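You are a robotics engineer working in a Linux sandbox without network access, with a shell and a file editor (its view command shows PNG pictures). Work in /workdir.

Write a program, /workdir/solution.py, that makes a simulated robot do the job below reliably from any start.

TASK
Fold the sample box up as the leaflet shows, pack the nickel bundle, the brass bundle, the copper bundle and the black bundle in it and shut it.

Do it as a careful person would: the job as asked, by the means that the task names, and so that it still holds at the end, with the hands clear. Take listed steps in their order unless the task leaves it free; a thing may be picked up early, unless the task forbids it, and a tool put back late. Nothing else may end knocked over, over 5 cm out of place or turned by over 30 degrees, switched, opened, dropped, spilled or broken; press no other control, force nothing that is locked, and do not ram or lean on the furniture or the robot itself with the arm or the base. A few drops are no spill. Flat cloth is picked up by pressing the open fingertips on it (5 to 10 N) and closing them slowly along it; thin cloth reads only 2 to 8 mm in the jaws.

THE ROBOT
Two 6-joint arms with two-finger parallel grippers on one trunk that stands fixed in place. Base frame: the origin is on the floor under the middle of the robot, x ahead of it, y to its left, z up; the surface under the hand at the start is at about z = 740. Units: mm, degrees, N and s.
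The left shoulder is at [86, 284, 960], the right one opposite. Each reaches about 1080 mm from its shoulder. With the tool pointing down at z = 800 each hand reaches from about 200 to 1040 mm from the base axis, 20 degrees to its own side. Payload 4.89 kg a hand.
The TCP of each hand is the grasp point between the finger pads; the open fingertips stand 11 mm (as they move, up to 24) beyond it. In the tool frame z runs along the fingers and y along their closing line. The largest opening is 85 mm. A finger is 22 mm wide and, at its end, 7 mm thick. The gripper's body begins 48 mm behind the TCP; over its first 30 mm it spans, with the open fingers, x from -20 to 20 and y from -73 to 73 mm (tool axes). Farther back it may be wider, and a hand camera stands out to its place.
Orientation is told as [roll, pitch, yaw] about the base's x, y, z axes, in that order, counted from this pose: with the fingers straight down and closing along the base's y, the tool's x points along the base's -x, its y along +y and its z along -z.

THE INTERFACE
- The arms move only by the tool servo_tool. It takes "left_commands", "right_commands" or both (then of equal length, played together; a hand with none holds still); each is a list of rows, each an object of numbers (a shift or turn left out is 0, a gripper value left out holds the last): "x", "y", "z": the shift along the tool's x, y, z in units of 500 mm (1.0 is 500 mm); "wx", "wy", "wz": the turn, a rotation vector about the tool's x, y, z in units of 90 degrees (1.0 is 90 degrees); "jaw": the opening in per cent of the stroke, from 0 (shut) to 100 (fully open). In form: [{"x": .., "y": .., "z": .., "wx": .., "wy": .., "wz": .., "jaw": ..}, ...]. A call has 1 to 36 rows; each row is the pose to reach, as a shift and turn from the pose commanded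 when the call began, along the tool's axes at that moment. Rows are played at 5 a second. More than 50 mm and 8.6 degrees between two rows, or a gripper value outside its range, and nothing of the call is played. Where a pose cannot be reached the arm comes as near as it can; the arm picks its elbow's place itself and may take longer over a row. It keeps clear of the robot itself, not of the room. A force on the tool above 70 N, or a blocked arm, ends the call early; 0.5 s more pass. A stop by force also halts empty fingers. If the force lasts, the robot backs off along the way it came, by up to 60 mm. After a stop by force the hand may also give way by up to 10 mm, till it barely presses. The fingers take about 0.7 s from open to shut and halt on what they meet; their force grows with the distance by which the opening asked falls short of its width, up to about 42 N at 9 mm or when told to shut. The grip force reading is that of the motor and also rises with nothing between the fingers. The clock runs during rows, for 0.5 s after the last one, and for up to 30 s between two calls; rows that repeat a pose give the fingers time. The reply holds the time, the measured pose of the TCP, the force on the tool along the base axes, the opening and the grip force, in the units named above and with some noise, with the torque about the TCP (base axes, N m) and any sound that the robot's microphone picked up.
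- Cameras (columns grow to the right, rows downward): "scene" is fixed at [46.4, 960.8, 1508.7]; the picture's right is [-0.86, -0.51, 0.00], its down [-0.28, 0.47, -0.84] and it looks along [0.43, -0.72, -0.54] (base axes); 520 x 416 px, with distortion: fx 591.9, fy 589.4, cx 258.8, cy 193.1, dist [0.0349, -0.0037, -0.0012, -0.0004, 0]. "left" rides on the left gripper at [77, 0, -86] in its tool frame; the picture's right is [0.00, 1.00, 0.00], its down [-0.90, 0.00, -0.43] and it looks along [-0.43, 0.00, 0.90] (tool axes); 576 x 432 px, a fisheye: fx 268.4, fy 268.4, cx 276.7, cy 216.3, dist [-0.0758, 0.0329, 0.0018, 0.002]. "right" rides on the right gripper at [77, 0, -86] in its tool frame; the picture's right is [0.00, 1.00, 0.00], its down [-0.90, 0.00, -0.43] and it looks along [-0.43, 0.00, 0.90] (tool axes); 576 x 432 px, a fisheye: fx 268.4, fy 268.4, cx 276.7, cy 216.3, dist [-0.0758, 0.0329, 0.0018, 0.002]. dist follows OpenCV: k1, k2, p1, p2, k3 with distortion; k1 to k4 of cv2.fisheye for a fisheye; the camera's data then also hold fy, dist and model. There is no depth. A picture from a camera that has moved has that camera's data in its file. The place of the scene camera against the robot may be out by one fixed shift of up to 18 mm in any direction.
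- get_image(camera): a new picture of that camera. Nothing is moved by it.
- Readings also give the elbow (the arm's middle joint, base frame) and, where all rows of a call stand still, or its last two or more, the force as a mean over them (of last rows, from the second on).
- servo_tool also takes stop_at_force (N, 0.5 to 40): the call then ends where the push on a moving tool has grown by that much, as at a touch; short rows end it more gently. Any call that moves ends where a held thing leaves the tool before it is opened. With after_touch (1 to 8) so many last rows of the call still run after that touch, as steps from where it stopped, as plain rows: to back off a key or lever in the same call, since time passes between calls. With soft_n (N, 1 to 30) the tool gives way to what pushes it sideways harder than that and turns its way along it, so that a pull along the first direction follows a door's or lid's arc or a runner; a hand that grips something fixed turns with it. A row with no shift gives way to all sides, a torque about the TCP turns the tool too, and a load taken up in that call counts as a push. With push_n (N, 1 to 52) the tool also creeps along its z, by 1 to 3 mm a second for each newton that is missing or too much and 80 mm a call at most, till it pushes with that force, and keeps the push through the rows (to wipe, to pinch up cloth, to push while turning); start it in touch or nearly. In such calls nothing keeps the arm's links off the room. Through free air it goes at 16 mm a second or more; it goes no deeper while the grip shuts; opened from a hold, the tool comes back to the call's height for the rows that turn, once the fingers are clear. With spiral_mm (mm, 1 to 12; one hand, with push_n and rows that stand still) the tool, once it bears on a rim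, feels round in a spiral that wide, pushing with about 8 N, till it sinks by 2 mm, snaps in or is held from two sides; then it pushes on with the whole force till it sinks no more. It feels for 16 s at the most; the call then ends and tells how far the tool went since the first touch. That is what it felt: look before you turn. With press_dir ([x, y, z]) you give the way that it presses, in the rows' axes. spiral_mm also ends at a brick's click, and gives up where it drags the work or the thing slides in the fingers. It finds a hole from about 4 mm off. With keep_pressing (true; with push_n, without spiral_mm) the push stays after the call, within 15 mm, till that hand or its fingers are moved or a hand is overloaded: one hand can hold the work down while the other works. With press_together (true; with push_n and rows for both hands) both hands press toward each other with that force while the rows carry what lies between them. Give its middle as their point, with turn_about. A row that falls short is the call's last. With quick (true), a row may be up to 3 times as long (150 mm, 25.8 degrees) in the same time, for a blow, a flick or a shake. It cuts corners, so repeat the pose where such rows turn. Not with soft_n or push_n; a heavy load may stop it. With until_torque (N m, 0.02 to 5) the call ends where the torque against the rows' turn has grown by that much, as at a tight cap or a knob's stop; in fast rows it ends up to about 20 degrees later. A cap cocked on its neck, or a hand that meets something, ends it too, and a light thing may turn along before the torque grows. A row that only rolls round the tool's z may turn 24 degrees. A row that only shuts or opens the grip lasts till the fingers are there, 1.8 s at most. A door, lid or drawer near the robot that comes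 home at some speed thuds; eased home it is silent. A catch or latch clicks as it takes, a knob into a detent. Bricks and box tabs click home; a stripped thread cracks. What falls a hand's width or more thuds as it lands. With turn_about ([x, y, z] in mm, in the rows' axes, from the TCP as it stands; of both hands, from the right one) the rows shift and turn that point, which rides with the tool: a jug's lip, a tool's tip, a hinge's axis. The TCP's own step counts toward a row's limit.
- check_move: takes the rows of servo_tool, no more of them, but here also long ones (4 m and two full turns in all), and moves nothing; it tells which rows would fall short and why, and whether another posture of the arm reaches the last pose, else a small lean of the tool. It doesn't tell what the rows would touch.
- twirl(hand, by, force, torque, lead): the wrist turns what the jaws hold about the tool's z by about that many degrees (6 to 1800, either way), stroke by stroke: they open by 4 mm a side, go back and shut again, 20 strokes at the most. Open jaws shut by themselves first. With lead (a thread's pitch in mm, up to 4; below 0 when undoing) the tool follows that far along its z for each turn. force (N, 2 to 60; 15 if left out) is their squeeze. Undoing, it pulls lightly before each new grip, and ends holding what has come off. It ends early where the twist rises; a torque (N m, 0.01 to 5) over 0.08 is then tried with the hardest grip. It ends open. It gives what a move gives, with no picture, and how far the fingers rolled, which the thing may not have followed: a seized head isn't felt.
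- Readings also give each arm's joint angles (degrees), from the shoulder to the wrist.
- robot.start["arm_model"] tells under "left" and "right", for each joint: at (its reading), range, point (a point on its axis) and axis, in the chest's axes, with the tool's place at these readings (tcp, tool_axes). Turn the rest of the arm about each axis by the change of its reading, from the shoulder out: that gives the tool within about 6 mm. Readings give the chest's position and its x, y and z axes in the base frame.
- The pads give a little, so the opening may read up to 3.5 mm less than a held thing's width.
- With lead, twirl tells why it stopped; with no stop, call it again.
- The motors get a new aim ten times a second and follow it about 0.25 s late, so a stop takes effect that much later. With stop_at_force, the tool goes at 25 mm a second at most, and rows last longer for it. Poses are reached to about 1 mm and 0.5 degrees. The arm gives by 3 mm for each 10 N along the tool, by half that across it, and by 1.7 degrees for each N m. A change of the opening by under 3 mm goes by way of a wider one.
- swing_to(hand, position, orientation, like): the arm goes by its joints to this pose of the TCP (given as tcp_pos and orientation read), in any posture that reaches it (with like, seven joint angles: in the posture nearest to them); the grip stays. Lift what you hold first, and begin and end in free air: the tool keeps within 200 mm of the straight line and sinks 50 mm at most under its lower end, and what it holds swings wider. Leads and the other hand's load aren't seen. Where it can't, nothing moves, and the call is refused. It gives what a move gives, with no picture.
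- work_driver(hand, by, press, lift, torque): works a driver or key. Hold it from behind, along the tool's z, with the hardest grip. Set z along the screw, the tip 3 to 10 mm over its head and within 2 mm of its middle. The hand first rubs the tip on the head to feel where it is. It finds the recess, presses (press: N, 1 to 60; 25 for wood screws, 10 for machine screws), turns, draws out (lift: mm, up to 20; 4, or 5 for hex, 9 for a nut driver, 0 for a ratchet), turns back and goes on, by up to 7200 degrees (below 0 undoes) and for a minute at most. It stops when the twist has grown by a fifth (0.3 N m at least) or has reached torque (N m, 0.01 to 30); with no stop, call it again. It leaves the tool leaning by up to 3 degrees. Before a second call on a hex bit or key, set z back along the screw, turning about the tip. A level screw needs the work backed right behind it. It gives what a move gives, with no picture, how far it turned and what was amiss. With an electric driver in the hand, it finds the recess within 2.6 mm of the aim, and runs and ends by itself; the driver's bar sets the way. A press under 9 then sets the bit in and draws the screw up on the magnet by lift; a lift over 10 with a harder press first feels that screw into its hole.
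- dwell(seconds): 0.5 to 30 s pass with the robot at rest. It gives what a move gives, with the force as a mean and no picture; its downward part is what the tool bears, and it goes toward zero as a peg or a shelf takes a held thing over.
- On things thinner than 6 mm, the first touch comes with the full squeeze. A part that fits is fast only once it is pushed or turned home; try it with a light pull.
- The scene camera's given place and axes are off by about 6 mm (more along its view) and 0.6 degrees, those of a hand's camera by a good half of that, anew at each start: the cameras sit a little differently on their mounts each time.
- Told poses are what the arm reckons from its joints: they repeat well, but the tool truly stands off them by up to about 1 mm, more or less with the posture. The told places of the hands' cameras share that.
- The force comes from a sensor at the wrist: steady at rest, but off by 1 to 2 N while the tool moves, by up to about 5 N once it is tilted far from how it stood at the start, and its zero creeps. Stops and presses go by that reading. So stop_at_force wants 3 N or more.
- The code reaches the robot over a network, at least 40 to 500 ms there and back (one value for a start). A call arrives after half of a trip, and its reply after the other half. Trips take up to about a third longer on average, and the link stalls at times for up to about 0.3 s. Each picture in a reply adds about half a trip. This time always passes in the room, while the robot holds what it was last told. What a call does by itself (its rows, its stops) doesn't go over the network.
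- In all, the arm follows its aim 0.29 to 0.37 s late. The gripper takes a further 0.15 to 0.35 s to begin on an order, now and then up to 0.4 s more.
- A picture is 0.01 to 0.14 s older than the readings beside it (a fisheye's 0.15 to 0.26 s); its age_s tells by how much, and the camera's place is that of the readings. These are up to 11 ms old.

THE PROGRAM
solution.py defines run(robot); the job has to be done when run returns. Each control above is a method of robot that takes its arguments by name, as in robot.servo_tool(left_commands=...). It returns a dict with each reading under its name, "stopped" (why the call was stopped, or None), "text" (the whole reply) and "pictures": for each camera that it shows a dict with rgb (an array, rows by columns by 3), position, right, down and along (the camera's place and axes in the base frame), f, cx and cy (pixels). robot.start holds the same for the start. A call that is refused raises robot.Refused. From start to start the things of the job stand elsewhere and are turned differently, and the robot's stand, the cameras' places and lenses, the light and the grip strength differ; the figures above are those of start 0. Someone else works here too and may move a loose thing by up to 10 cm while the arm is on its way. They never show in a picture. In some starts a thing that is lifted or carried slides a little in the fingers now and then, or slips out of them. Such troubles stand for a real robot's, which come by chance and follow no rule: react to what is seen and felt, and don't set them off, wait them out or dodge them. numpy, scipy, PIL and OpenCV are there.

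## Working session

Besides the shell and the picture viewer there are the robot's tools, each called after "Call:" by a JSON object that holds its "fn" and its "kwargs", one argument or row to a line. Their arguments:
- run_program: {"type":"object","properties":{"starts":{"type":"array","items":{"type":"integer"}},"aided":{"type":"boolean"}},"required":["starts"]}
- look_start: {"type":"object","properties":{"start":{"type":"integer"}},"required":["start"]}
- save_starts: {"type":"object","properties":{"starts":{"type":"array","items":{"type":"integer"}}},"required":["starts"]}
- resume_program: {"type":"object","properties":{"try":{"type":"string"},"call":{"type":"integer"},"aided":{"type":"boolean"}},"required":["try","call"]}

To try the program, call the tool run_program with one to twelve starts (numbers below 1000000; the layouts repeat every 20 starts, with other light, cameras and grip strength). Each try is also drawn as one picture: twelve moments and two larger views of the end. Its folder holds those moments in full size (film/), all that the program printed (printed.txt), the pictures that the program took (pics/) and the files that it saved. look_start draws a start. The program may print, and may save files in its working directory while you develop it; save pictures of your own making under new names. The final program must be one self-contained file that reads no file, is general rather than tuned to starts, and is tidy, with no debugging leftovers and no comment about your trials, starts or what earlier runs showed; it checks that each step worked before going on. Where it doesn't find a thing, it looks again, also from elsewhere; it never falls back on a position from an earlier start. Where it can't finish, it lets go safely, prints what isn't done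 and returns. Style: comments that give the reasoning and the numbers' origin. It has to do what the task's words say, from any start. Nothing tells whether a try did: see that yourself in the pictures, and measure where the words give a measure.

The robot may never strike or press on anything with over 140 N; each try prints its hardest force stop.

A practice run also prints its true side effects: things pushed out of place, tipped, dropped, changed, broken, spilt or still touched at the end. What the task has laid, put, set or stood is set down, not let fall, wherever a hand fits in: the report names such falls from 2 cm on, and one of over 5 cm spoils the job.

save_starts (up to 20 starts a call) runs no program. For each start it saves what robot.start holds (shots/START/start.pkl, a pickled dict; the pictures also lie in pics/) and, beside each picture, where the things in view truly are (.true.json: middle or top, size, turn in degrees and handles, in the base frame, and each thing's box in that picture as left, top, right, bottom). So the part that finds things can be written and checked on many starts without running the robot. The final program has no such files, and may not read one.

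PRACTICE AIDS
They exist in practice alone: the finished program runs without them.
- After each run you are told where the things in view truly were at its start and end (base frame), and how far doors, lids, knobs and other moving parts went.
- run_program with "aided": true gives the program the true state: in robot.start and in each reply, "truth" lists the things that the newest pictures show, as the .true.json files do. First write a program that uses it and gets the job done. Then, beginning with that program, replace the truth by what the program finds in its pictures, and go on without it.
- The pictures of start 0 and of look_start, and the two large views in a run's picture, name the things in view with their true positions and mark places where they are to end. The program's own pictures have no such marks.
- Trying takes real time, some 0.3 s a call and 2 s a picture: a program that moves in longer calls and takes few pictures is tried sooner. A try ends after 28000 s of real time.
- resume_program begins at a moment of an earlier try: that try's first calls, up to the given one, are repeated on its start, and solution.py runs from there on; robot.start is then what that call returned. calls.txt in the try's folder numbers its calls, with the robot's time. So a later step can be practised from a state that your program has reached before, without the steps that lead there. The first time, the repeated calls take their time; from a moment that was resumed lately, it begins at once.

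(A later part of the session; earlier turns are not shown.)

Call:
{"fn": "run_program", "kwargs": {
  "starts": [200,213,216,210,203,205,211,215,217,218,202,219],
  "aided": true
}}

```text
start 200: the program ran to its end; ended at 813 s after 324 calls; force stops 0; side effects: none; picture: runs/043_start200/film.png
truly, at the start (base frame, mm): sample box middle [458.0, -19.0, 741.0], turned -35.0 degrees; nickel bundle middle [695.0, 134.0, 749.0], turned 13.0 degrees; sample box inside top [459.0, -18.0, 743.0], turned -35.0 degrees; brass bundle middle [644.0, 275.0, 749.0], turned -3.0 degrees; copper bundle middle [718.0, -100.0, 749.0], turned 3.0 degrees; black bundle middle [636.0, -118.0, 749.0], turned -45.0 degrees; sample box lid flap middle [607.0, 191.0, 741.0], turned to 0.0 degrees (shut 90.0, open 0.0); sample box right front ear middle [484.0, -151.0, 741.0], turned to -0.0 degrees (shut 90.0, open 0.0); sample box right side middle [538.0, -76.0, 741.0], turned to 0.0 degrees (shut 90.0, open 0.0); sample box front wall middle [406.0, -93.0, 741.0], turned to -0.0 degrees (shut 90.0, open 0.0); sample box lid middle [560.0, 125.0, 741.0], turned to 0.0 degrees (shut 90.0, open 0.0); sample box wall top middle [391.0, -113.0, 741.0], turned to -0.0 degrees (shut 90.0, open 0.0); sample box left lid wing middle [490.0, 178.0, 741.0], turned to 0.0 degrees (shut 90.0, open 0.0); sample box inner wall middle [377.0, -133.0, 741.0], turned to 0.0 degrees (shut 90.0, open 0.0); sample box right back ear middle [590.0, -2.0, 741.0], turned to 0.0 degrees (shut 90.0, open 0.0); sample box right lid wing middle [633.0, 76.0, 741.0], turned to 0.0 degrees (shut 90.0, open 0.0)
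truly, at the end (base frame, mm): sample box inside top [465.0, -16.0, 743.0], turned -20.0 degrees; yellow cloth middle [482.0, -542.0, 756.0], its own corners [[497.0, -382.0, 741.0], [476.0, -466.0, 741.0], [385.0, -656.0, 741.0], [559.0, -548.0, 741.0]], 36% lying open
truly, parts that move: sample box lid flap turns from 90 (shut) to 0 (open) degrees: 0 at the start, 0 to 107.4 on the way, 86.9 at the end; sample box right front ear turns from 90 (shut) to 0 (open) degrees: -0 at the start, -1.6 to 153.5 on the way, 89.5 at the end; sample box right side turns from 90 (shut) to 0 (open) degrees: 0 at the start, 0 to 135 on the way, 89.5 at the end; sample box front wall turns from 90 (shut) to 0 (open) degrees: -0 at the start, -0.1 to 90.7 on the way, 89.4 at the end; sample box lid turns from 90 (shut) to 0 (open) degrees: 0 at the start, -0.2 to 93.3 on the way, 93.3 at the end; sample box wall top turns from 90 (shut) to 0 (open) degrees: -0 at the start, -0 to 83.8 on the way, 80 at the end; sample box left lid wing turns from 90 (shut) to 0 (open) degrees: 0 at the start, 0 to 165 on the way, 96.9 at the end; sample box inner wall turns from 90 (shut) to 0 (open) degrees: 0 at the start, 0 to 150.4 on the way, 98.9 at the end

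start 213: the program ran to its end; ended at 712 s after 303 calls; force stops 0; side effects: none; picture: runs/043_start213/film.png
truly, at the start (base frame, mm): sample box middle [446.0, -1.0, 741.0], turned 153.0 degrees; nickel bundle middle [673.0, 295.0, 749.0], turned 77.0 degrees; sample box inside top [445.0, -3.0, 743.0], turned 153.0 degrees; brass bundle middle [676.0, 54.0, 749.0], turned 164.0 degrees; copper bundle middle [646.0, -51.0, 749.0], turned -164.0 degrees; black bundle middle [590.0, -180.0, 749.0], turned -20.0 degrees; sample box inner wall middle [510.0, 124.0, 741.0], turned to 0.0 degrees (shut 90.0, open 0.0); sample box left back ear middle [492.0, -126.0, 741.0], turned to 0.0 degrees (shut 90.0, open 0.0); sample box wall top middle [498.0, 102.0, 741.0], turned to 0.0 degrees (shut 90.0, open 0.0); sample box left lid wing middle [443.0, -201.0, 741.0], turned to 0.0 degrees (shut 90.0, open 0.0); sample box front wall middle [487.0, 80.0, 741.0], turned to -0.0 degrees (shut 90.0, open 0.0); sample box right front ear middle [401.0, 126.0, 741.0], turned to -0.0 degrees (shut 90.0, open 0.0); sample box left side middle [533.0, -46.0, 741.0], turned to -0.0 degrees (shut 90.0, open 0.0); sample box left front ear middle [575.0, 37.0, 741.0], turned to -0.0 degrees (shut 90.0, open 0.0); sample box back wall middle [405.0, -82.0, 741.0], turned to -0.0 degrees (shut 90.0, open 0.0); sample box lid middle [366.0, -158.0, 741.0], turned to 0.0 degrees (shut 90.0, open 0.0)
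truly, at the end (base frame, mm): sample box middle [452.0, -4.0, 741.0], turned 165.0 degrees; nickel bundle middle [501.0, -17.0, 752.0], turned -13.0 degrees; sample box inside top [451.0, -6.0, 743.0], turned 165.0 degrees; brass bundle middle [472.0, -10.0, 752.0], turned 166.0 degrees; copper bundle middle [407.0, 7.0, 752.0], turned 163.0 degrees; black bundle middle [437.0, -7.0, 752.0], turned -15.0 degrees; yellow cloth middle [482.0, -492.0, 756.0], its own corners [[497.0, -332.0, 741.0], [476.0, -416.0, 741.0], [385.0, -606.0, 741.0], [559.0, -498.0, 741.0]], 36% lying open
truly, parts that move: sample box inner wall turns from 90 (shut) to 0 (open) degrees: 0 at the start, 0 to 148.8 on the way, 102.1 at the end; sample box left back ear turns from 90 (shut) to 0 (open) degrees: 0 at the start, -1.5 to 149.8 on the way, 89.4 at the end; sample box wall top turns from 90 (shut) to 0 (open) degrees: 0 at the start, 0 to 79.6 on the way, 76.7 at the end; sample box left lid wing turns from 90 (shut) to 0 (open) degrees: 0 at the start, 0 to 163.7 on the way, 95 at the end; sample box front wall turns from 90 (shut) to 0 (open) degrees: -0 at the start, -0.1 to 90.7 on the way, 89.5 at the end; sample box right front ear turns from 90 (shut) to 0 (open) degrees: -0 at the start, -0.5 to 153.7 on the way, 89.6 at the end; sample box left side turns from 90 (shut) to 0 (open) degrees: -0 at the start, -0 to 135 on the way, 89.3 at the end; sample box left front ear turns from 90 (shut) to 0 (open) degrees: -0 at the start, -1.5 to 155.7 on the way, 89.6 at the end

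start 216: the program ran to its end; ended at 742 s after 322 calls; force stops 0; side effects: none; picture: runs/043_start216/film.png
truly, at the start (base frame, mm): sample box middle [411.0, 92.0, 741.0], turned 160.0 degrees; nickel bundle middle [607.0, 133.0, 749.0], turned 121.0 degrees; sample box inside top [410.0, 91.0, 743.0], turned 160.0 degrees; brass bundle middle [584.0, -4.0, 749.0], turned -162.0 degrees; copper bundle middle [596.0, -103.0, 749.0], turned 77.0 degrees; black bundle middle [565.0, -206.0, 749.0], turned -170.0 degrees; sample box left front ear middle [535.0, 145.0, 741.0], turned to -0.0 degrees (shut 90.0, open 0.0); sample box inner wall middle [460.0, 224.0, 741.0], turned to 0.0 degrees (shut 90.0, open 0.0); sample box left lid wing middle [431.0, -106.0, 741.0], turned to 0.0 degrees (shut 90.0, open 0.0); sample box wall top middle [451.0, 201.0, 741.0], turned to -0.0 degrees (shut 90.0, open 0.0); box leaflet middle [776.0, -54.0, 873.0], turned -91.0 degrees; sample box front wall middle [443.0, 177.0, 741.0], turned to -0.0 degrees (shut 90.0, open 0.0); sample box left back ear middle [471.0, -26.0, 741.0], turned to 0.0 degrees (shut 90.0, open 0.0); sample box left side middle [503.0, 58.0, 741.0], turned to 0.0 degrees (shut 90.0, open 0.0); sample box lid middle [350.0, -73.0, 741.0], turned to 0.0 degrees (shut 90.0, open 0.0); sample box lid flap middle [321.0, -149.0, 741.0], turned to 0.0 degrees (shut 90.0, open 0.0)
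truly, at the end (base frame, mm): sample box middle [406.0, 90.0, 741.0], turned 173.0 degrees; nickel bundle middle [460.0, 85.0, 752.0], turned -4.0 degrees; sample box inside top [406.0, 88.0, 743.0], turned 173.0 degrees; brass bundle middle [424.0, 88.0, 752.0], turned 174.0 degrees; copper bundle middle [357.0, 95.0, 752.0], turned -10.0 degrees; black bundle middle [391.0, 93.0, 752.0], turned 173.0 degrees; yellow cloth middle [432.0, -542.0, 756.0], its own corners [[447.0, -382.0, 741.0], [426.0, -466.0, 741.0], [335.0, -656.0, 741.0], [509.0, -548.0, 741.0]], 36% lying open; green tray middle [710.0, -460.0, 755.0], turned -90.0 degrees; sample box wall top middle [414.0, 155.0, 785.0], turned to 77.9 degrees (shut 90.0, open 0.0)
truly, parts that move: sample box left front ear turns from 90 (shut) to 0 (open) degrees: -0 at the start, -1.9 to 154.6 on the way, 89.6 at the end; sample box inner wall turns from 90 (shut) to 0 (open) degrees: 0 at the start, 0 to 147.5 on the way, 101.1 at the end; sample box left lid wing turns from 90 (shut) to 0 (open) degrees: 0 at the start, 0 to 163.1 on the way, 95.1 at the end; sample box wall top turns from 90 (shut) to 0 (open) degrees: -0 at the start, -0 to 81.1 on the way, 77.9 at the end; sample box front wall turns from 90 (shut) to 0 (open) degrees: -0 at the start, -0.1 to 90.7 on the way, 89.5 at the end; sample box left back ear turns from 90 (shut) to 0 (open) degrees: 0 at the start, -1.9 to 152.2 on the way, 89.5 at the end; sample box left side turns from 90 (shut) to 0 (open) degrees: 0 at the start, 0 to 135.2 on the way, 89.5 at the end; sample box lid turns from 90 (shut) to 0 (open) degrees: 0 at the start, -0.2 to 94.9 on the way, 94.9 at the end

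start 210: the program ran to its end; ended at 766 s after 328 calls; force stops 0; side effects: none; picture: runs/043_start210/film.png
truly, at the start (base frame, mm): sample box middle [455.0, 182.0, 741.0], turned 172.0 degrees; nickel bundle middle [668.0, 4.0, 749.0], turned 179.0 degrees; sample box inside top [454.0, 181.0, 743.0], turned 172.0 degrees; brass bundle middle [632.0, 128.0, 749.0], turned -63.0 degrees; copper bundle middle [583.0, -46.0, 749.0], turned 29.0 degrees; black bundle middle [616.0, -153.0, 749.0], turned -43.0 degrees; sample box left front ear middle [565.0, 260.0, 741.0], turned to -0.0 degrees (shut 90.0, open 0.0); sample box wall top middle [471.0, 297.0, 741.0], turned to 0.0 degrees (shut 90.0, open 0.0); sample box front wall middle [467.0, 272.0, 741.0], turned to -0.0 degrees (shut 90.0, open 0.0); sample box inner wall middle [474.0, 321.0, 741.0], turned to 0.0 degrees (shut 90.0, open 0.0); sample box left side middle [552.0, 168.0, 741.0], turned to 0.0 degrees (shut 90.0, open 0.0); green tray middle [710.0, -410.0, 755.0], turned -90.0 degrees; box leaflet middle [826.0, 34.0, 873.0], turned -97.0 degrees; sample box right front ear middle [371.0, 288.0, 741.0], turned to -0.0 degrees (shut 90.0, open 0.0); sample box left back ear middle [539.0, 79.0, 741.0], turned to 0.0 degrees (shut 90.0, open 0.0); sample box left lid wing middle [517.0, -7.0, 741.0], turned to 0.0 degrees (shut 90.0, open 0.0)
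truly, at the end (base frame, mm): sample box middle [449.0, 204.0, 741.0], turned 170.0 degrees; nickel bundle middle [496.0, 196.0, 752.0], turned 170.0 degrees; sample box inside top [449.0, 203.0, 743.0], turned 170.0 degrees; brass bundle middle [472.0, 201.0, 752.0], turned 173.0 degrees; copper bundle middle [400.0, 212.0, 752.0], turned -10.0 degrees; black bundle middle [436.0, 207.0, 752.0], turned 169.0 degrees; yellow cloth middle [432.0, -492.0, 756.0], its own corners [[447.0, -332.0, 741.0], [426.0, -416.0, 741.0], [335.0, -606.0, 741.0], [509.0, -498.0, 741.0]], 36% lying open; sample box wall top middle [461.0, 269.0, 785.0], turned to 77.2 degrees (shut 90.0, open 0.0); sample box front wall middle [462.0, 273.0, 763.0], turned to 89.5 degrees (shut 90.0, open 0.0); sample box inner wall middle [460.0, 266.0, 765.0], turned to 101.7 degrees (shut 90.0, open 0.0); sample box lid flap middle [460.0, 262.0, 763.0], turned to 87.3 degrees (shut 90.0, open 0.0); sample box right side middle [374.0, 218.0, 763.0], turned to 89.3 degrees (shut 90.0, open 0.0); sample box right lid wing middle [380.0, 213.0, 766.0], turned to 96.0 degrees (shut 90.0, open 0.0); sample box lid middle [448.0, 199.0, 782.0], turned to 92.8 degrees (shut 90.0, open 0.0); sample box left lid wing middle [518.0, 189.0, 766.0], turned to 94.7 degrees (shut 90.0, open 0.0); sample box left side middle [525.0, 191.0, 763.0], turned to 89.3 degrees (shut 90.0, open 0.0)
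truly, parts that move: sample box left front ear turns from 90 (shut) to 0 (open) degrees: -0 at the start, -2 to 151.7 on the way, 89.6 at the end; sample box wall top turns from 90 (shut) to 0 (open) degrees: 0 at the start, 0 to 79.9 on the way, 77.2 at the end; sample box front wall turns from 90 (shut) to 0 (open) degrees: -0 at the start, -0.1 to 90.7 on the way, 89.5 at the end; sample box inner wall turns from 90 (shut) to 0 (open) degrees: 0 at the start, 0 to 147.4 on the way, 101.7 at the end; sample box left side turns from 90 (shut) to 0 (open) degrees: 0 at the start, 0 to 135.3 on the way, 89.3 at the end; sample box right front ear turns from 90 (shut) to 0 (open) degrees: -0 at the start, -0.1 to 152.6 on the way, 89.6 at the end; sample box left back ear turns from 90 (shut) to 0 (open) degrees: 0 at the start, -2 to 150.9 on the way, 89.5 at the end; sample box left lid wing turns from 90 (shut) to 0 (open) degrees: 0 at the start, 0 to 161.7 on the way, 94.7 at the end

start 203: the program ran to its end; ended at 823 s after 308 calls; force stops 0; side effects: none; picture: runs/043_start203/film.png
truly, at the start (base frame, mm): sample box middle [343.0, 58.0, 741.0], turned 8.0 degrees; nickel bundle middle [507.0, 214.0, 749.0], turned -140.0 degrees; sample box inside top [343.0, 60.0, 743.0], turned 8.0 degrees; brass bundle middle [538.0, -17.0, 749.0], turned 57.0 degrees; copper bundle middle [554.0, -268.0, 749.0], turned -124.0 degrees; black bundle middle [496.0, -168.0, 749.0], turned -22.0 degrees; green tray middle [660.0, -460.0, 755.0], turned -90.0 degrees; box leaflet middle [747.0, 39.0, 873.0], turned -97.0 degrees; sample box right lid wing middle [404.0, 248.0, 741.0], turned to 0.0 degrees (shut 90.0, open 0.0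); yellow cloth middle [382.0, -542.0, 756.0], its own corners [[398.0, -382.0, 741.0], [376.0, -466.0, 741.0], [285.0, -656.0, 741.0], [460.0, -548.0, 741.0]], 36% lying open; sample box inner wall middle [363.0, -81.0, 741.0], turned to 0.0 degrees (shut 90.0, open 0.0); sample box right back ear middle [427.0, 161.0, 741.0], turned to 0.0 degrees (shut 90.0, open 0.0); sample box right front ear middle [453.0, -20.0, 741.0], turned to -0.0 degrees (shut 90.0, open 0.0); sample box wall top middle [360.0, -56.0, 741.0], turned to 0.0 degrees (shut 90.0, open 0.0); sample box front wall middle [356.0, -32.0, 741.0], turned to -0.0 degrees (shut 90.0, open 0.0); sample box right side middle [440.0, 72.0, 741.0], turned to -0.0 degrees (shut 90.0, open 0.0)
truly, at the end (base frame, mm): sample box middle [335.0, -25.0, 741.0], turned -13.0 degrees; sample box inside top [336.0, -24.0, 743.0], turned -13.0 degrees; yellow cloth middle [382.0, -542.0, 756.0], its own corners [[398.0, -382.0, 741.0], [376.0, -466.0, 741.0], [285.0, -656.0, 741.0], [460.0, -548.0, 741.0]], 36% lying open; green tray middle [660.0, -460.0, 755.0], turned -90.0 degrees
truly, parts that move: sample box right lid wing turns from 90 (shut) to 0 (open) degrees: 0 at the start, 0 to 164.2 on the way, 95.5 at the end; sample box inner wall turns from 90 (shut) to 0 (open) degrees: 0 at the start, 0 to 149.6 on the way, 101.6 at the end; sample box right back ear turns from 90 (shut) to 0 (open) degrees: 0 at the start, -1.4 to 153.1 on the way, 89.4 at the end; sample box right front ear turns from 90 (shut) to 0 (open) degrees: -0 at the start, -1.4 to 151.8 on the way, 89.6 at the end; sample box wall top turns from 90 (shut) to 0 (open) degrees: 0 at the start, 0 to 80.5 on the way, 77.3 at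 the end; sample box front wall turns from 90 (shut) to 0 (open) degrees: -0 at the start, -0.1 to 90.7 on the way, 89.5 at the end; sample box right side turns from 90 (shut) to 0 (open) degrees: -0 at the start, -0 to 134.9 on the way, 89.4 at the end; sample box lid turns from 90 (shut) to 0 (open) degrees: 0 at the start, -0.2 to 93.6 on the way, 93.6 at the end

start 205: the program ran to its end; ended at 788 s after 328 calls; force stops 0; side effects: none; picture: runs/043_start205/film.png
truly, at the start (base frame, mm): sample box middle [342.0, 21.0, 741.0], turned 159.0 degrees; nickel bundle middle [520.0, 228.0, 749.0], turned -73.0 degrees; sample box inside top [342.0, 19.0, 743.0], turned 159.0 degrees; brass bundle middle [549.0, 56.0, 749.0], turned 57.0 degrees; copper bundle middle [545.0, -91.0, 749.0], turned -178.0 degrees; black bundle middle [524.0, -238.0, 749.0], turned -126.0 degrees; green tray middle [660.0, -460.0, 755.0], turned -90.0 degrees; box leaflet middle [761.0, -27.0, 873.0], turned -74.0 degrees; sample box left lid wing middle [359.0, -178.0, 741.0], turned to 0.0 degrees (shut 90.0, open 0.0); sample box left back ear middle [401.0, -99.0, 741.0], turned to 0.0 degrees (shut 90.0, open 0.0); sample box left side middle [434.0, -15.0, 741.0], turned to 0.0 degrees (shut 90.0, open 0.0)
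truly, at the end (base frame, mm): sample box middle [348.0, 22.0, 741.0], turned -169.0 degrees; nickel bundle middle [398.0, 33.0, 752.0], turned -167.0 degrees; sample box inside top [349.0, 20.0, 743.0], turned -169.0 degrees; brass bundle middle [368.0, 27.0, 752.0], turned 14.0 degrees; copper bundle middle [302.0, 15.0, 752.0], turned -173.0 degrees; black bundle middle [335.0, 19.0, 752.0], turned -169.0 degrees; yellow cloth middle [382.0, -542.0, 756.0], its own corners [[397.0, -382.0, 741.0], [376.0, -466.0, 741.0], [285.0, -656.0, 741.0], [459.0, -548.0, 741.0]], 36% lying open; green tray middle [660.0, -460.0, 755.0], turned -90.0 degrees
truly, parts that move: sample box left lid wing turns from 90 (shut) to 0 (open) degrees: 0 at the start, 0 to 166.1 on the way, 95.3 at the end; sample box left back ear turns from 90 (shut) to 0 (open) degrees: 0 at the start, -0.3 to 153.3 on the way, 89.3 at the end; sample box left side turns from 90 (shut) to 0 (open) degrees: 0 at the start, 0 to 134.3 on the way, 89.7 at the end; sample box inner wall turns from 90 (shut) to 0 (open) degrees: 0 at the start, 0 to 145.4 on the way, 101.5 at the end; sample box wall top turns from 90 (shut) to 0 (open) degrees: -0 at the start, -0 to 80.6 on the way, 77.3 at the end; sample box left front ear turns from 90 (shut) to 0 (open) degrees: -0 at the start, -0.3 to 154.1 on the way, 89.6 at the end; sample box front wall turns from 90 (shut) to 0 (open) degrees: -0 at the start, -0.1 to 90.7 on the way, 89.5 at the end; sample box lid turns from 90 (shut) to 0 (open) degrees: -0 at the start, -1.6 to 95.7 on the way, 95.7 at the end

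start 211: the program ran to its end; ended at 802 s after 327 calls; force stops 0; side effects: none; picture: runs/043_start211/film.png
truly, at the start (base frame, mm): sample box middle [336.0, 80.0, 741.0], turned -175.0 degrees; nickel bundle middle [538.0, 266.0, 749.0], turned 164.0 degrees; sample box inside top [336.0, 78.0, 743.0], turned -175.0 degrees; brass bundle middle [577.0, 124.0, 749.0], turned 112.0 degrees; copper bundle middle [522.0, -17.0, 749.0], turned -43.0 degrees; black bundle middle [545.0, -126.0, 749.0], turned -115.0 degrees; box leaflet middle [770.0, 1.0, 873.0], turned -79.0 degrees; sample box left lid wing middle [439.0, -91.0, 741.0], turned to 0.0 degrees (shut 90.0, open 0.0); light switch rocker middle [935.0, 0.0, 1243.0], turned to -7.0 degrees (shut -7.0, open 7.0); sample box left back ear middle [441.0, -2.0, 741.0], turned to 0.0 degrees (shut 90.0, open 0.0); sample box left front ear middle [426.0, 181.0, 741.0], turned to -0.0 degrees (shut 90.0, open 0.0); green tray middle [660.0, -410.0, 755.0], turned -90.0 degrees; sample box lid flap middle [358.0, -176.0, 741.0], turned to 0.0 degrees (shut 90.0, open 0.0); sample box lid middle [351.0, -96.0, 741.0], turned to -0.0 degrees (shut 90.0, open 0.0); sample box left side middle [434.0, 88.0, 741.0], turned to 0.0 degrees (shut 90.0, open 0.0); sample box inner wall middle [324.0, 220.0, 741.0], turned to 0.0 degrees (shut 90.0, open 0.0)
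truly, at the end (base frame, mm): sample box middle [351.0, 66.0, 741.0], turned 178.0 degrees; nickel bundle middle [402.0, 65.0, 752.0], turned 178.0 degrees; sample box inside top [351.0, 64.0, 743.0], turned 178.0 degrees; brass bundle middle [376.0, 65.0, 752.0], turned 0.0 degrees; copper bundle middle [300.0, 67.0, 752.0], turned 178.0 degrees; black bundle middle [338.0, 65.0, 752.0], turned 178.0 degrees; yellow cloth middle [382.0, -492.0, 756.0], its own corners [[397.0, -332.0, 741.0], [376.0, -416.0, 741.0], [285.0, -606.0, 741.0], [459.0, -498.0, 741.0]], 36% lying open; green tray middle [660.0, -410.0, 755.0], turned -90.0 degrees
truly, parts that move: sample box left lid wing turns from 90 (shut) to 0 (open) degrees: 0 at the start, 0 to 164.1 on the way, 95 at the end; light switch rocker turns from -7 (shut) to 7 (open) degrees: -7 at the start, -7 to -7 on the way, -7 at the end; sample box left back ear turns from 90 (shut) to 0 (open) degrees: 0 at the start, -2.3 to 153.3 on the way, 89.3 at the end; sample box left front ear turns from 90 (shut) to 0 (open) degrees: -0 at the start, -2.3 to 152.1 on the way, 89.6 at the end; sample box lid flap turns from 90 (shut) to 0 (open) degrees: 0 at the start, 0 to 102.7 on the way, 84.6 at the end; sample box lid turns from 90 (shut) to 0 (open) degrees: -0 at the start, -1.1 to 94.8 on the way, 94.8 at the end; sample box left side turns from 90 (shut) to 0 (open) degrees: 0 at the start, 0 to 135.5 on the way, 89.5 at the end; sample box inner wall turns from 90 (shut) to 0 (open) degrees: 0 at the start, 0 to 148.2 on the way, 102.1 at the end

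start 215: the program ran to its end; ended at 769 s after 305 calls; force stops 0; side effects: none; picture: runs/043_start215/film.png
truly, at the start (base frame, mm): sample box middle [365.0, -40.0, 741.0], turned 157.0 degrees; nickel bundle middle [596.0, 188.0, 749.0], turned -13.0 degrees; sample box inside top [364.0, -41.0, 743.0], turned 157.0 degrees; brass bundle middle [565.0, 80.0, 749.0], turned 87.0 degrees; copper bundle middle [619.0, 1.0, 749.0], turned -18.0 degrees; black bundle middle [540.0, -180.0, 749.0], turned 23.0 degrees; green tray middle [660.0, -460.0, 755.0], turned -90.0 degrees; sample box left lid wing middle [376.0, -239.0, 741.0], turned to 0.0 degrees (shut 90.0, open 0.0); sample box left back ear middle [420.0, -161.0, 741.0], turned to 0.0 degrees (shut 90.0, open 0.0); box leaflet middle [780.0, -44.0, 873.0], turned -85.0 degrees; sample box inner wall middle [420.0, 89.0, 741.0], turned to 0.0 degrees (shut 90.0, open 0.0); sample box left side middle [455.0, -79.0, 741.0], turned to 0.0 degrees (shut 90.0, open 0.0); yellow cloth middle [382.0, -542.0, 756.0], its own corners [[398.0, -382.0, 741.0], [376.0, -466.0, 741.0], [285.0, -656.0, 741.0], [460.0, -548.0, 741.0]], 36% lying open; sample box left front ear middle [492.0, 7.0, 741.0], turned to -0.0 degrees (shut 90.0, open 0.0); sample box wall top middle [411.0, 66.0, 741.0], turned to 0.0 degrees (shut 90.0, open 0.0)
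truly, at the end (base frame, mm): sample box middle [383.0, 28.0, 741.0], turned 174.0 degrees; nickel bundle middle [434.0, 22.0, 752.0], turned -6.0 degrees; sample box inside top [383.0, 26.0, 743.0], turned 174.0 degrees; brass bundle middle [405.0, 24.0, 752.0], turned -5.0 degrees; copper bundle middle [335.0, 27.0, 752.0], turned -8.0 degrees; black bundle middle [371.0, 29.0, 752.0], turned -6.0 degrees; yellow cloth middle [382.0, -542.0, 756.0], its own corners [[398.0, -382.0, 741.0], [376.0, -466.0, 741.0], [285.0, -656.0, 741.0], [460.0, -548.0, 741.0]], 36% lying open; green tray middle [660.0, -460.0, 755.0], turned -90.0 degrees
truly, parts that move: sample box left lid wing turns from 90 (shut) to 0 (open) degrees: 0 at the start, 0 to 163.5 on the way, 95.5 at the end; sample box left back ear turns from 90 (shut) to 0 (open) degrees: 0 at the start, -1 to 154.2 on the way, 89.4 at the end; sample box inner wall turns from 90 (shut) to 0 (open) degrees: 0 at the start, 0 to 146 on the way, 100.3 at the end; sample box left side turns from 90 (shut) to 0 (open) degrees: 0 at the start, 0 to 134.7 on the way, 89.5 at the end; sample box left front ear turns from 90 (shut) to 0 (open) degrees: -0 at the start, -1.1 to 154.2 on the way, 89.5 at the end; sample box wall top turns from 90 (shut) to 0 (open) degrees: 0 at the start, 0 to 81.8 on the way, 78.5 at the end; sample box lid turns from 90 (shut) to 0 (open) degrees: 0 at the start, -1 to 94.3 on the way, 94.3 at the end; sample box back wall turns from 90 (shut) to 0 (open) degrees: -0 at the start, -0.9 to 90.6 on the way, 88.7 at the end

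start 217: the program ran to its end; ended at 875 s after 325 calls; force stops 0; side effects: none; picture: runs/043_start217/film.png
truly, at the start (base frame, mm): sample box middle [323.0, -87.0, 741.0], turned -174.0 degrees; nickel bundle middle [605.0, -73.0, 749.0], turned 166.0 degrees; sample box inside top [324.0, -89.0, 743.0], turned -174.0 degrees; brass bundle middle [496.0, 109.0, 749.0], turned 78.0 degrees; copper bundle middle [621.0, 100.0, 749.0], turned -34.0 degrees; black bundle middle [580.0, -174.0, 749.0], turned 116.0 degrees; sample box left lid wing middle [430.0, -256.0, 741.0], turned to 0.0 degrees (shut 90.0, open 0.0); box leaflet middle [778.0, -94.0, 873.0], turned -90.0 degrees; sample box left back ear middle [430.0, -167.0, 741.0], turned to 0.0 degrees (shut 90.0, open 0.0); sample box left side middle [421.0, -77.0, 741.0], turned to 0.0 degrees (shut 90.0, open 0.0); sample box lid middle [342.0, -263.0, 741.0], turned to 0.0 degrees (shut 90.0, open 0.0); sample box left front ear middle [411.0, 15.0, 741.0], turned to -0.0 degrees (shut 90.0, open 0.0); sample box lid flap middle [351.0, -343.0, 741.0], turned to 0.0 degrees (shut 90.0, open 0.0); sample box back wall middle [333.0, -178.0, 741.0], turned to 0.0 degrees (shut 90.0, open 0.0); sample box inner wall middle [309.0, 52.0, 741.0], turned to 0.0 degrees (shut 90.0, open 0.0); sample box wall top middle [311.0, 28.0, 741.0], turned to 0.0 degrees (shut 90.0, open 0.0)
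truly, at the end (base frame, mm): sample box middle [328.0, -33.0, 741.0], turned -150.0 degrees; nickel bundle middle [371.0, -9.0, 752.0], turned -150.0 degrees; sample box inside top [329.0, -34.0, 743.0], turned -150.0 degrees; brass bundle middle [347.0, -23.0, 752.0], turned 33.0 degrees; copper bundle middle [286.0, -52.0, 752.0], turned -153.0 degrees; black bundle middle [316.0, -36.0, 752.0], turned 30.0 degrees; yellow cloth middle [382.0, -592.0, 756.0], its own corners [[397.0, -432.0, 741.0], [376.0, -516.0, 741.0], [285.0, -706.0, 741.0], [459.0, -598.0, 741.0]], 36% lying open; green tray middle [660.0, -510.0, 755.0], turned -90.0 degrees
truly, parts that move: sample box left lid wing turns from 90 (shut) to 0 (open) degrees: 0 at the start, 0 to 165.4 on the way, 95.1 at the end; sample box left back ear turns from 90 (shut) to 0 (open) degrees: 0 at the start, -1.8 to 155.8 on the way, 89.4 at the end; sample box left side turns from 90 (shut) to 0 (open) degrees: 0 at the start, 0 to 135.2 on the way, 89.6 at the end; sample box lid turns from 90 (shut) to 0 (open) degrees: 0 at the start, -1.1 to 94.9 on the way, 94.9 at the end; sample box left front ear turns from 90 (shut) to 0 (open) degrees: -0 at the start, -1.8 to 154.3 on the way, 89.6 at the end; sample box lid flap turns from 90 (shut) to 0 (open) degrees: 0 at the start, 0 to 104.4 on the way, 84.6 at the end; sample box back wall turns from 90 (shut) to 0 (open) degrees: 0 at the start, -0.8 to 90.6 on the way, 87.2 at the end; sample box inner wall turns from 90 (shut) to 0 (open) degrees: 0 at the start, 0 to 150.1 on the way, 100.6 at the end

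start 218: the program ran to its end; ended at 830 s after 326 calls; force stops 0; side effects: none; picture: runs/043_start218/film.png
truly, at the start (base frame, mm): sample box middle [331.0, -8.0, 741.0], turned 174.0 degrees; nickel bundle middle [535.0, 246.0, 749.0], turned 132.0 degrees; sample box inside top [331.0, -9.0, 743.0], turned 174.0 degrees; brass bundle middle [555.0, 40.0, 749.0], turned -69.0 degrees; copper bundle middle [578.0, -176.0, 749.0], turned 23.0 degrees; black bundle middle [469.0, -243.0, 749.0], turned 158.0 degrees; sample box left lid wing middle [401.0, -194.0, 741.0], turned to 0.0 degrees (shut 90.0, open 0.0); sample box left back ear middle [419.0, -107.0, 741.0], turned to 0.0 degrees (shut 90.0, open 0.0); sample box lid middle [313.0, -183.0, 741.0], turned to 0.0 degrees (shut 90.0, open 0.0); sample box lid flap middle [305.0, -263.0, 741.0], turned to 0.0 degrees (shut 90.0, open 0.0); sample box left side middle [429.0, -17.0, 741.0], turned to 0.0 degrees (shut 90.0, open 0.0); sample box back wall middle [322.0, -98.0, 741.0], turned to -0.0 degrees (shut 90.0, open 0.0); green tray middle [660.0, -410.0, 755.0], turned -90.0 degrees; box leaflet middle [775.0, 13.0, 873.0], turned -81.0 degrees; yellow cloth middle [382.0, -492.0, 756.0], its own corners [[397.0, -332.0, 741.0], [376.0, -416.0, 741.0], [285.0, -606.0, 741.0], [459.0, -498.0, 741.0]], 36% lying open; sample box right lid wing middle [225.0, -177.0, 741.0], turned to 0.0 degrees (shut 90.0, open 0.0)
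truly, at the end (base frame, mm): sample box middle [346.0, 35.0, 741.0], turned -173.0 degrees; nickel bundle middle [402.0, 43.0, 752.0], turned 10.0 degrees; sample box inside top [346.0, 33.0, 743.0], turned -173.0 degrees; brass bundle middle [370.0, 38.0, 752.0], turned -172.0 degrees; copper bundle middle [296.0, 29.0, 752.0], turned 7.0 degrees; black bundle middle [333.0, 34.0, 752.0], turned 7.0 degrees; yellow cloth middle [382.0, -492.0, 756.0], its own corners [[397.0, -332.0, 741.0], [376.0, -416.0, 741.0], [285.0, -606.0, 741.0], [459.0, -498.0, 741.0]], 36% lying open; green tray middle [660.0, -410.0, 755.0], turned -90.0 degrees
truly, parts that move: sample box left lid wing turns from 90 (shut) to 0 (open) degrees: 0 at the start, 0 to 161.4 on the way, 94.9 at the end; sample box left back ear turns from 90 (shut) to 0 (open) degrees: 0 at the start, -2.3 to 153.5 on the way, 89.4 at the end; sample box lid turns from 90 (shut) to 0 (open) degrees: 0 at the start, -0.3 to 94.2 on the way, 94.2 at the end; sample box lid flap turns from 90 (shut) to 0 (open) degrees: 0 at the start, 0 to 101.7 on the way, 85.3 at the end; sample box left side turns from 90 (shut) to 0 (open) degrees: 0 at the start, 0 to 135.5 on the way, 89.4 at the end; sample box back wall turns from 90 (shut) to 0 (open) degrees: -0 at the start, -0.7 to 90.6 on the way, 87.9 at the end; sample box right lid wing turns from 90 (shut) to 0 (open) degrees: 0 at the start, 0 to 162.2 on the way, 95.4 at the end; sample box left front ear turns from 90 (shut) to 0 (open) degrees: -0 at the start, -2.3 to 153.5 on the way, 89.5 at the end

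start 202: the program ran to its end; ended at 770 s after 351 calls; force stops 0; side effects: none; picture: runs/043_start202/film.png
truly, at the start (base frame, mm): sample box middle [441.0, 4.0, 741.0], turned 176.0 degrees; nickel bundle middle [536.0, 225.0, 749.0], turned -155.0 degrees; sample box inside top [441.0, 3.0, 743.0], turned 176.0 degrees; brass bundle middle [590.0, 110.0, 749.0], turned -145.0 degrees; copper bundle middle [600.0, -64.0, 749.0], turned 160.0 degrees; black bundle middle [555.0, -167.0, 749.0], turned 28.0 degrees; sample box left lid wing middle [515.0, -181.0, 741.0], turned to 0.0 degrees (shut 90.0, open 0.0); sample box left front ear middle [546.0, 89.0, 741.0], turned to -0.0 degrees (shut 90.0, open 0.0); sample box left back ear middle [532.0, -93.0, 741.0], turned to 0.0 degrees (shut 90.0, open 0.0); sample box inner wall middle [451.0, 144.0, 741.0], turned to 0.0 degrees (shut 90.0, open 0.0); sample box lid middle [427.0, -171.0, 741.0], turned to 0.0 degrees (shut 90.0, open 0.0); sample box wall top middle [450.0, 120.0, 741.0], turned to -0.0 degrees (shut 90.0, open 0.0); sample box back wall middle [434.0, -86.0, 741.0], turned to -0.0 degrees (shut 90.0, open 0.0); sample box front wall middle [448.0, 95.0, 741.0], turned to -0.0 degrees (shut 90.0, open 0.0); sample box lid flap middle [421.0, -252.0, 741.0], turned to 0.0 degrees (shut 90.0, open 0.0); sample box left side middle [539.0, -3.0, 741.0], turned to 0.0 degrees (shut 90.0, open 0.0)
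truly, at the end (base frame, mm): sample box middle [414.0, 12.0, 741.0], turned 175.0 degrees; nickel bundle middle [470.0, 4.0, 752.0], turned 175.0 degrees; sample box inside top [414.0, 11.0, 743.0], turned 175.0 degrees; brass bundle middle [437.0, 11.0, 752.0], turned 177.0 degrees; copper bundle middle [360.0, 18.0, 752.0], turned -4.0 degrees; black bundle middle [399.0, 13.0, 752.0], turned -5.0 degrees; yellow cloth middle [382.0, -542.0, 756.0], its own corners [[397.0, -382.0, 741.0], [376.0, -466.0, 741.0], [285.0, -656.0, 741.0], [459.0, -548.0, 741.0]], 36% lying open; green tray middle [660.0, -460.0, 755.0], turned -90.0 degrees
truly, parts that move: sample box left lid wing turns from 90 (shut) to 0 (open) degrees: 0 at the start, 0 to 164.1 on the way, 95.1 at the end; sample box left front ear turns from 90 (shut) to 0 (open) degrees: -0 at the start, -1.5 to 155.3 on the way, 89.6 at the end; sample box left back ear turns from 90 (shut) to 0 (open) degrees: 0 at the start, -1.5 to 150.3 on the way, 89.3 at the end; sample box inner wall turns from 90 (shut) to 0 (open) degrees: 0 at the start, 0 to 150.4 on the way, 103.2 at the end; sample box lid turns from 90 (shut) to 0 (open) degrees: 0 at the start, -0.5 to 94.8 on the way, 94.8 at the end; sample box wall top turns from 90 (shut) to 0 (open) degrees: -0 at the start, -7.3 to 80 on the way, 76.5 at the end; sample box back wall turns from 90 (shut) to 0 (open) degrees: -0 at the start, -0.8 to 90.6 on the way, 87.3 at the end; sample box front wall turns from 90 (shut) to 0 (open) degrees: -0 at the start, -0.2 to 92.6 on the way, 89.6 at the end

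start 219: the program ran to its end; ended at 726 s after 308 calls; force stops 0; side effects: none; picture: runs/043_start219/film.png
truly, at the start (base frame, mm): sample box middle [488.0, 84.0, 741.0], turned -164.0 degrees; nickel bundle middle [688.0, 46.0, 749.0], turned 140.0 degrees; sample box inside top [488.0, 82.0, 743.0], turned -164.0 degrees; brass bundle middle [680.0, -94.0, 749.0], turned -148.0 degrees; copper bundle middle [653.0, 228.0, 749.0], turned 4.0 degrees; black bundle middle [644.0, -199.0, 749.0], turned 112.0 degrees; green tray middle [760.0, -460.0, 755.0], turned -90.0 degrees; sample box left front ear middle [557.0, 199.0, 741.0], turned to -0.0 degrees (shut 90.0, open 0.0); sample box front wall middle [463.0, 171.0, 741.0], turned to -0.0 degrees (shut 90.0, open 0.0); sample box wall top middle [456.0, 195.0, 741.0], turned to -0.0 degrees (shut 90.0, open 0.0); sample box inner wall middle [450.0, 219.0, 741.0], turned to 0.0 degrees (shut 90.0, open 0.0); sample box left side middle [582.0, 110.0, 741.0], turned to 0.0 degrees (shut 90.0, open 0.0); sample box lid flap middle [557.0, -164.0, 741.0], turned to 0.0 degrees (shut 90.0, open 0.0); sample box right front ear middle [368.0, 146.0, 741.0], turned to -0.0 degrees (shut 90.0, open 0.0); sample box left back ear middle [606.0, 23.0, 741.0], turned to 0.0 degrees (shut 90.0, open 0.0); sample box right side middle [393.0, 57.0, 741.0], turned to 0.0 degrees (shut 90.0, open 0.0)
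truly, at the end (base frame, mm): sample box middle [495.0, 84.0, 741.0], turned -179.0 degrees; nickel bundle middle [547.0, 85.0, 752.0], turned 3.0 degrees; sample box inside top [495.0, 82.0, 743.0], turned -179.0 degrees; brass bundle middle [513.0, 84.0, 752.0], turned -179.0 degrees; copper bundle middle [447.0, 84.0, 752.0], turned -1.0 degrees; black bundle middle [480.0, 82.0, 752.0], turned 0.0 degrees; yellow cloth middle [482.0, -542.0, 756.0], its own corners [[498.0, -382.0, 741.0], [476.0, -466.0, 741.0], [385.0, -656.0, 741.0], [560.0, -548.0, 741.0]], 36% lying open
truly, parts that move: sample box left front ear turns from 90 (shut) to 0 (open) degrees: -0 at the start, -0 to 153 on the way, 89.5 at the end; sample box front wall turns from 90 (shut) to 0 (open) degrees: -0 at the start, -0.2 to 90.7 on the way, 89.4 at the end; sample box wall top turns from 90 (shut) to 0 (open) degrees: -0 at the start, -0 to 85.4 on the way, 81.6 at the end; sample box inner wall turns from 90 (shut) to 0 (open) degrees: 0 at the start, 0 to 148 on the way, 98 at the end; sample box left side turns from 90 (shut) to 0 (open) degrees: 0 at the start, 0 to 132.3 on the way, 89.6 at the end; sample box lid flap turns from 90 (shut) to 0 (open) degrees: 0 at the start, 0 to 98.5 on the way, 83.7 at the end; sample box right front ear turns from 90 (shut) to 0 (open) degrees: -0 at the start, -2 to 156.6 on the way, 89.5 at the end; sample box left back ear turns from 90 (shut) to 0 (open) degrees: 0 at the start, 0 to 150.9 on the way, 89.5 at the end
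```

```bash
cd /workdir; ./S 043
```

```text
--- runs/043_start200
2:   move [ 0.  0. 16.]
10:   move [0. 0. 0.]
20: == DONE [813s/1242]
20: == end {'FRW': 89, 'WT': 80, 'IW': 99, 'BW': 90, 'LID': 93, 'FLAP': 87, 'NS': 90, 'NFE': 90, 'NBE': 90, 'NW': 97, 'FS': 90, 'FFE': 90, 'FBE': 90, 'FW': 95} [('ni', array([-46.4,   4.8,  12. ])), ('br', array([-14.6,  -1. ,  12. ])), ('co', array([45.5, -2. , 12. ])), ('bl', array([13.3, -0.2, 12. ]))]
--- runs/043_start202
2:   move [-24.  14.   8.]
9: !! HITCH the tabs did not click into their slots
9:   move [0. 0. 0.]
10:   move [-12.   0.  -8.]
20: == DONE [770s/1336]
20: == end {'FRW': 90, 'WT': 76, 'IW': 103, 'BW': 87, 'LID': 95, 'FLAP': 84, 'NS': 90, 'NFE': 90, 'NBE': 89, 'NW': 96, 'FS': 90, 'FFE': 90, 'FBE': 89, 'FW': 95} [('ni', array([-53.6,   1.6,  12. ])), ('br', array([-20. ,  -2.1,  12. ])), ('co', array([57.3, -1.5, 12. ])), ('bl', array([18. , -0.3, 12. ]))]
--- runs/043_start203
2:   move [0. 0. 0.]
10:   move [-12. -84. -20.]
20: == DONE [822s/1253]
20: == end {'FRW': 90, 'WT': 77, 'IW': 102, 'BW': 88, 'LID': 94, 'FLAP': 86, 'NS': 89, 'NFE': 90, 'NBE': 89, 'NW': 96, 'FS': 89, 'FFE': 90, 'FBE': 89, 'FW': 96} [('ni', array([-51.5,   0.4,  12. ])), ('br', array([-20. ,  -0.8,  12. ])), ('co', array([47.2,  0.8, 12. ])), ('bl', array([13.5, -2.5, 12. ]))]
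--- runs/043_start205
2:   move [0. 0. 4.]
10:   move [ 0.  0. 28.]
20: == DONE [788s/1271]
20: == end {'FRW': 90, 'WT': 77, 'IW': 102, 'BW': 87, 'LID': 96, 'FLAP': 84, 'NS': 90, 'NFE': 90, 'NBE': 89, 'NW': 96, 'FS': 90, 'FFE': 90, 'FBE': 89, 'FW': 95} [('ni', array([-50.2,  -1.4,  12. ])), ('br', array([-19.6,  -1.2,  12. ])), ('co', array([47.4, -1.7, 12. ])), ('bl', array([14.3,  0.5, 12. ]))]
--- runs/043_start210
2:   move [-12.  14.   4.]
10:   move [ 0.  0. -8.]
20: == DONE [766s/1206]
20: == end {'FRW': 90, 'WT': 77, 'IW': 102, 'BW': 89, 'LID': 93, 'FLAP': 87, 'NS': 89, 'NFE': 90, 'NBE': 90, 'NW': 96, 'FS': 89, 'FFE': 90, 'FBE': 90, 'FW': 95} [('ni', array([-47.3,   0.4,  12. ])), ('br', array([-22.8,  -0.3,  12. ])), ('co', array([50. ,  1.7, 12. ])), ('bl', array([13.7,  0.2, 12. ]))]
--- runs/043_start211
2:   move [ 12. -14. -16.]
10:   move [0. 0. 8.]
20: == DONE [801s/1306]
20: == end {'FRW': 90, 'WT': 77, 'IW': 102, 'BW': 87, 'LID': 95, 'FLAP': 85, 'NS': 90, 'NFE': 90, 'NBE': 90, 'NW': 98, 'FS': 90, 'FFE': 90, 'FBE': 89, 'FW': 95} [('ni', array([-50. ,  -0.8,  12. ])), ('br', array([-24.,  -0.,  12.])), ('co', array([52. ,  0.4, 12. ])), ('bl', array([14. ,  1.2, 12. ]))]
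--- runs/043_start213
2:   move [0. 0. 0.]
10:   move [ 0.  0. 12.]
20: == DONE [712s/1148]
20: == end {'FRW': 90, 'WT': 77, 'IW': 102, 'BW': 89, 'LID': 93, 'FLAP': 87, 'NS': 89, 'NFE': 90, 'NBE': 89, 'NW': 97, 'FS': 89, 'FFE': 90, 'FBE': 89, 'FW': 95} [('ni', array([-47.4,  -0.8,  12. ])), ('br', array([-17.6,   0.1,  12. ])), ('co', array([49.6,  0.8, 12. ])), ('bl', array([17. ,  6.4, 12. ]))]
--- runs/043_start215
2:   move [0. 0. 0.]
10:   move [12. 70. 16.]
20: == DONE [769s/1305]
20: == end {'FRW': 90, 'WT': 78, 'IW': 100, 'BW': 89, 'LID': 94, 'FLAP': 86, 'NS': 90, 'NFE': 90, 'NBE': 89, 'NW': 96, 'FS': 90, 'FFE': 90, 'FBE': 89, 'FW': 96} [('ni', array([-50.5,   0.4,  12. ])), ('br', array([-21.5,   1.6,  12. ])), ('co', array([48.4,  6.5, 12. ])), ('bl', array([12.9,  0.5, 12. ]))]
--- runs/043_start216
2:   move [-12.   0.   0.]
10:   move [ 0.  0. 12.]
20: == DONE [742s/1181]
20: == end {'FRW': 90, 'WT': 78, 'IW': 101, 'BW': 87, 'LID': 95, 'FLAP': 84, 'NS': 90, 'NFE': 90, 'NBE': 89, 'NW': 97, 'FS': 90, 'FFE': 90, 'FBE': 90, 'FW': 95} [('ni', array([-52.1,  -3.4,  12. ])), ('br', array([-16. ,  -1.7,  12. ])), ('co', array([51.3,  0. , 12. ])), ('bl', array([17.4, -2.4, 12. ]))]
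--- runs/043_start217
2:   move [24. 14.  0.]
10:   move [-24.  42.  24.]
20: == DONE [875s/1303]
20: == end {'FRW': 90, 'WT': 78, 'IW': 101, 'BW': 87, 'LID': 95, 'FLAP': 85, 'NS': 90, 'NFE': 90, 'NBE': 89, 'NW': 97, 'FS': 90, 'FFE': 90, 'FBE': 89, 'FW': 95} [('ni', array([-48.1,   1.9,  12. ])), ('br', array([-20.4,   1.8,  12. ])), ('co', array([46.9, -4. , 12. ])), ('bl', array([13. , -2.6, 12. ]))]
--- runs/043_start218
2:   move [12.  0.  0.]
10:   move [ 0. 42. 12.]
20: == DONE [829s/1309]
20: == end {'FRW': 89, 'WT': 80, 'IW': 99, 'BW': 88, 'LID': 94, 'FLAP': 85, 'NS': 90, 'NFE': 90, 'NBE': 89, 'NW': 95, 'FS': 89, 'FFE': 90, 'FBE': 89, 'FW': 95} [('ni', array([-56.2,  -0.7,  12. ])), ('br', array([-23.8,   0.5,  12. ])), ('co', array([50.7,  0.8, 12. ])), ('bl', array([13.4,  0.2, 12. ]))]
--- runs/043_start219
2:   move [0. 0. 0.]
10:   move [  0.   0. -16.]
20: == DONE [726s/1241]
20: == end {'FRW': 89, 'WT': 82, 'IW': 98, 'BW': 87, 'LID': 95, 'FLAP': 84, 'NS': 90, 'NFE': 90, 'NBE': 89, 'NW': 96, 'FS': 90, 'FFE': 90, 'FBE': 90, 'FW': 95} [('ni', array([-50.6,  -0.5,  12. ])), ('br', array([-16.6,   0.2,  12. ])), ('co', array([49.4, -0.3, 12. ])), ('bl', array([16.4,  2. , 12. ]))]
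```

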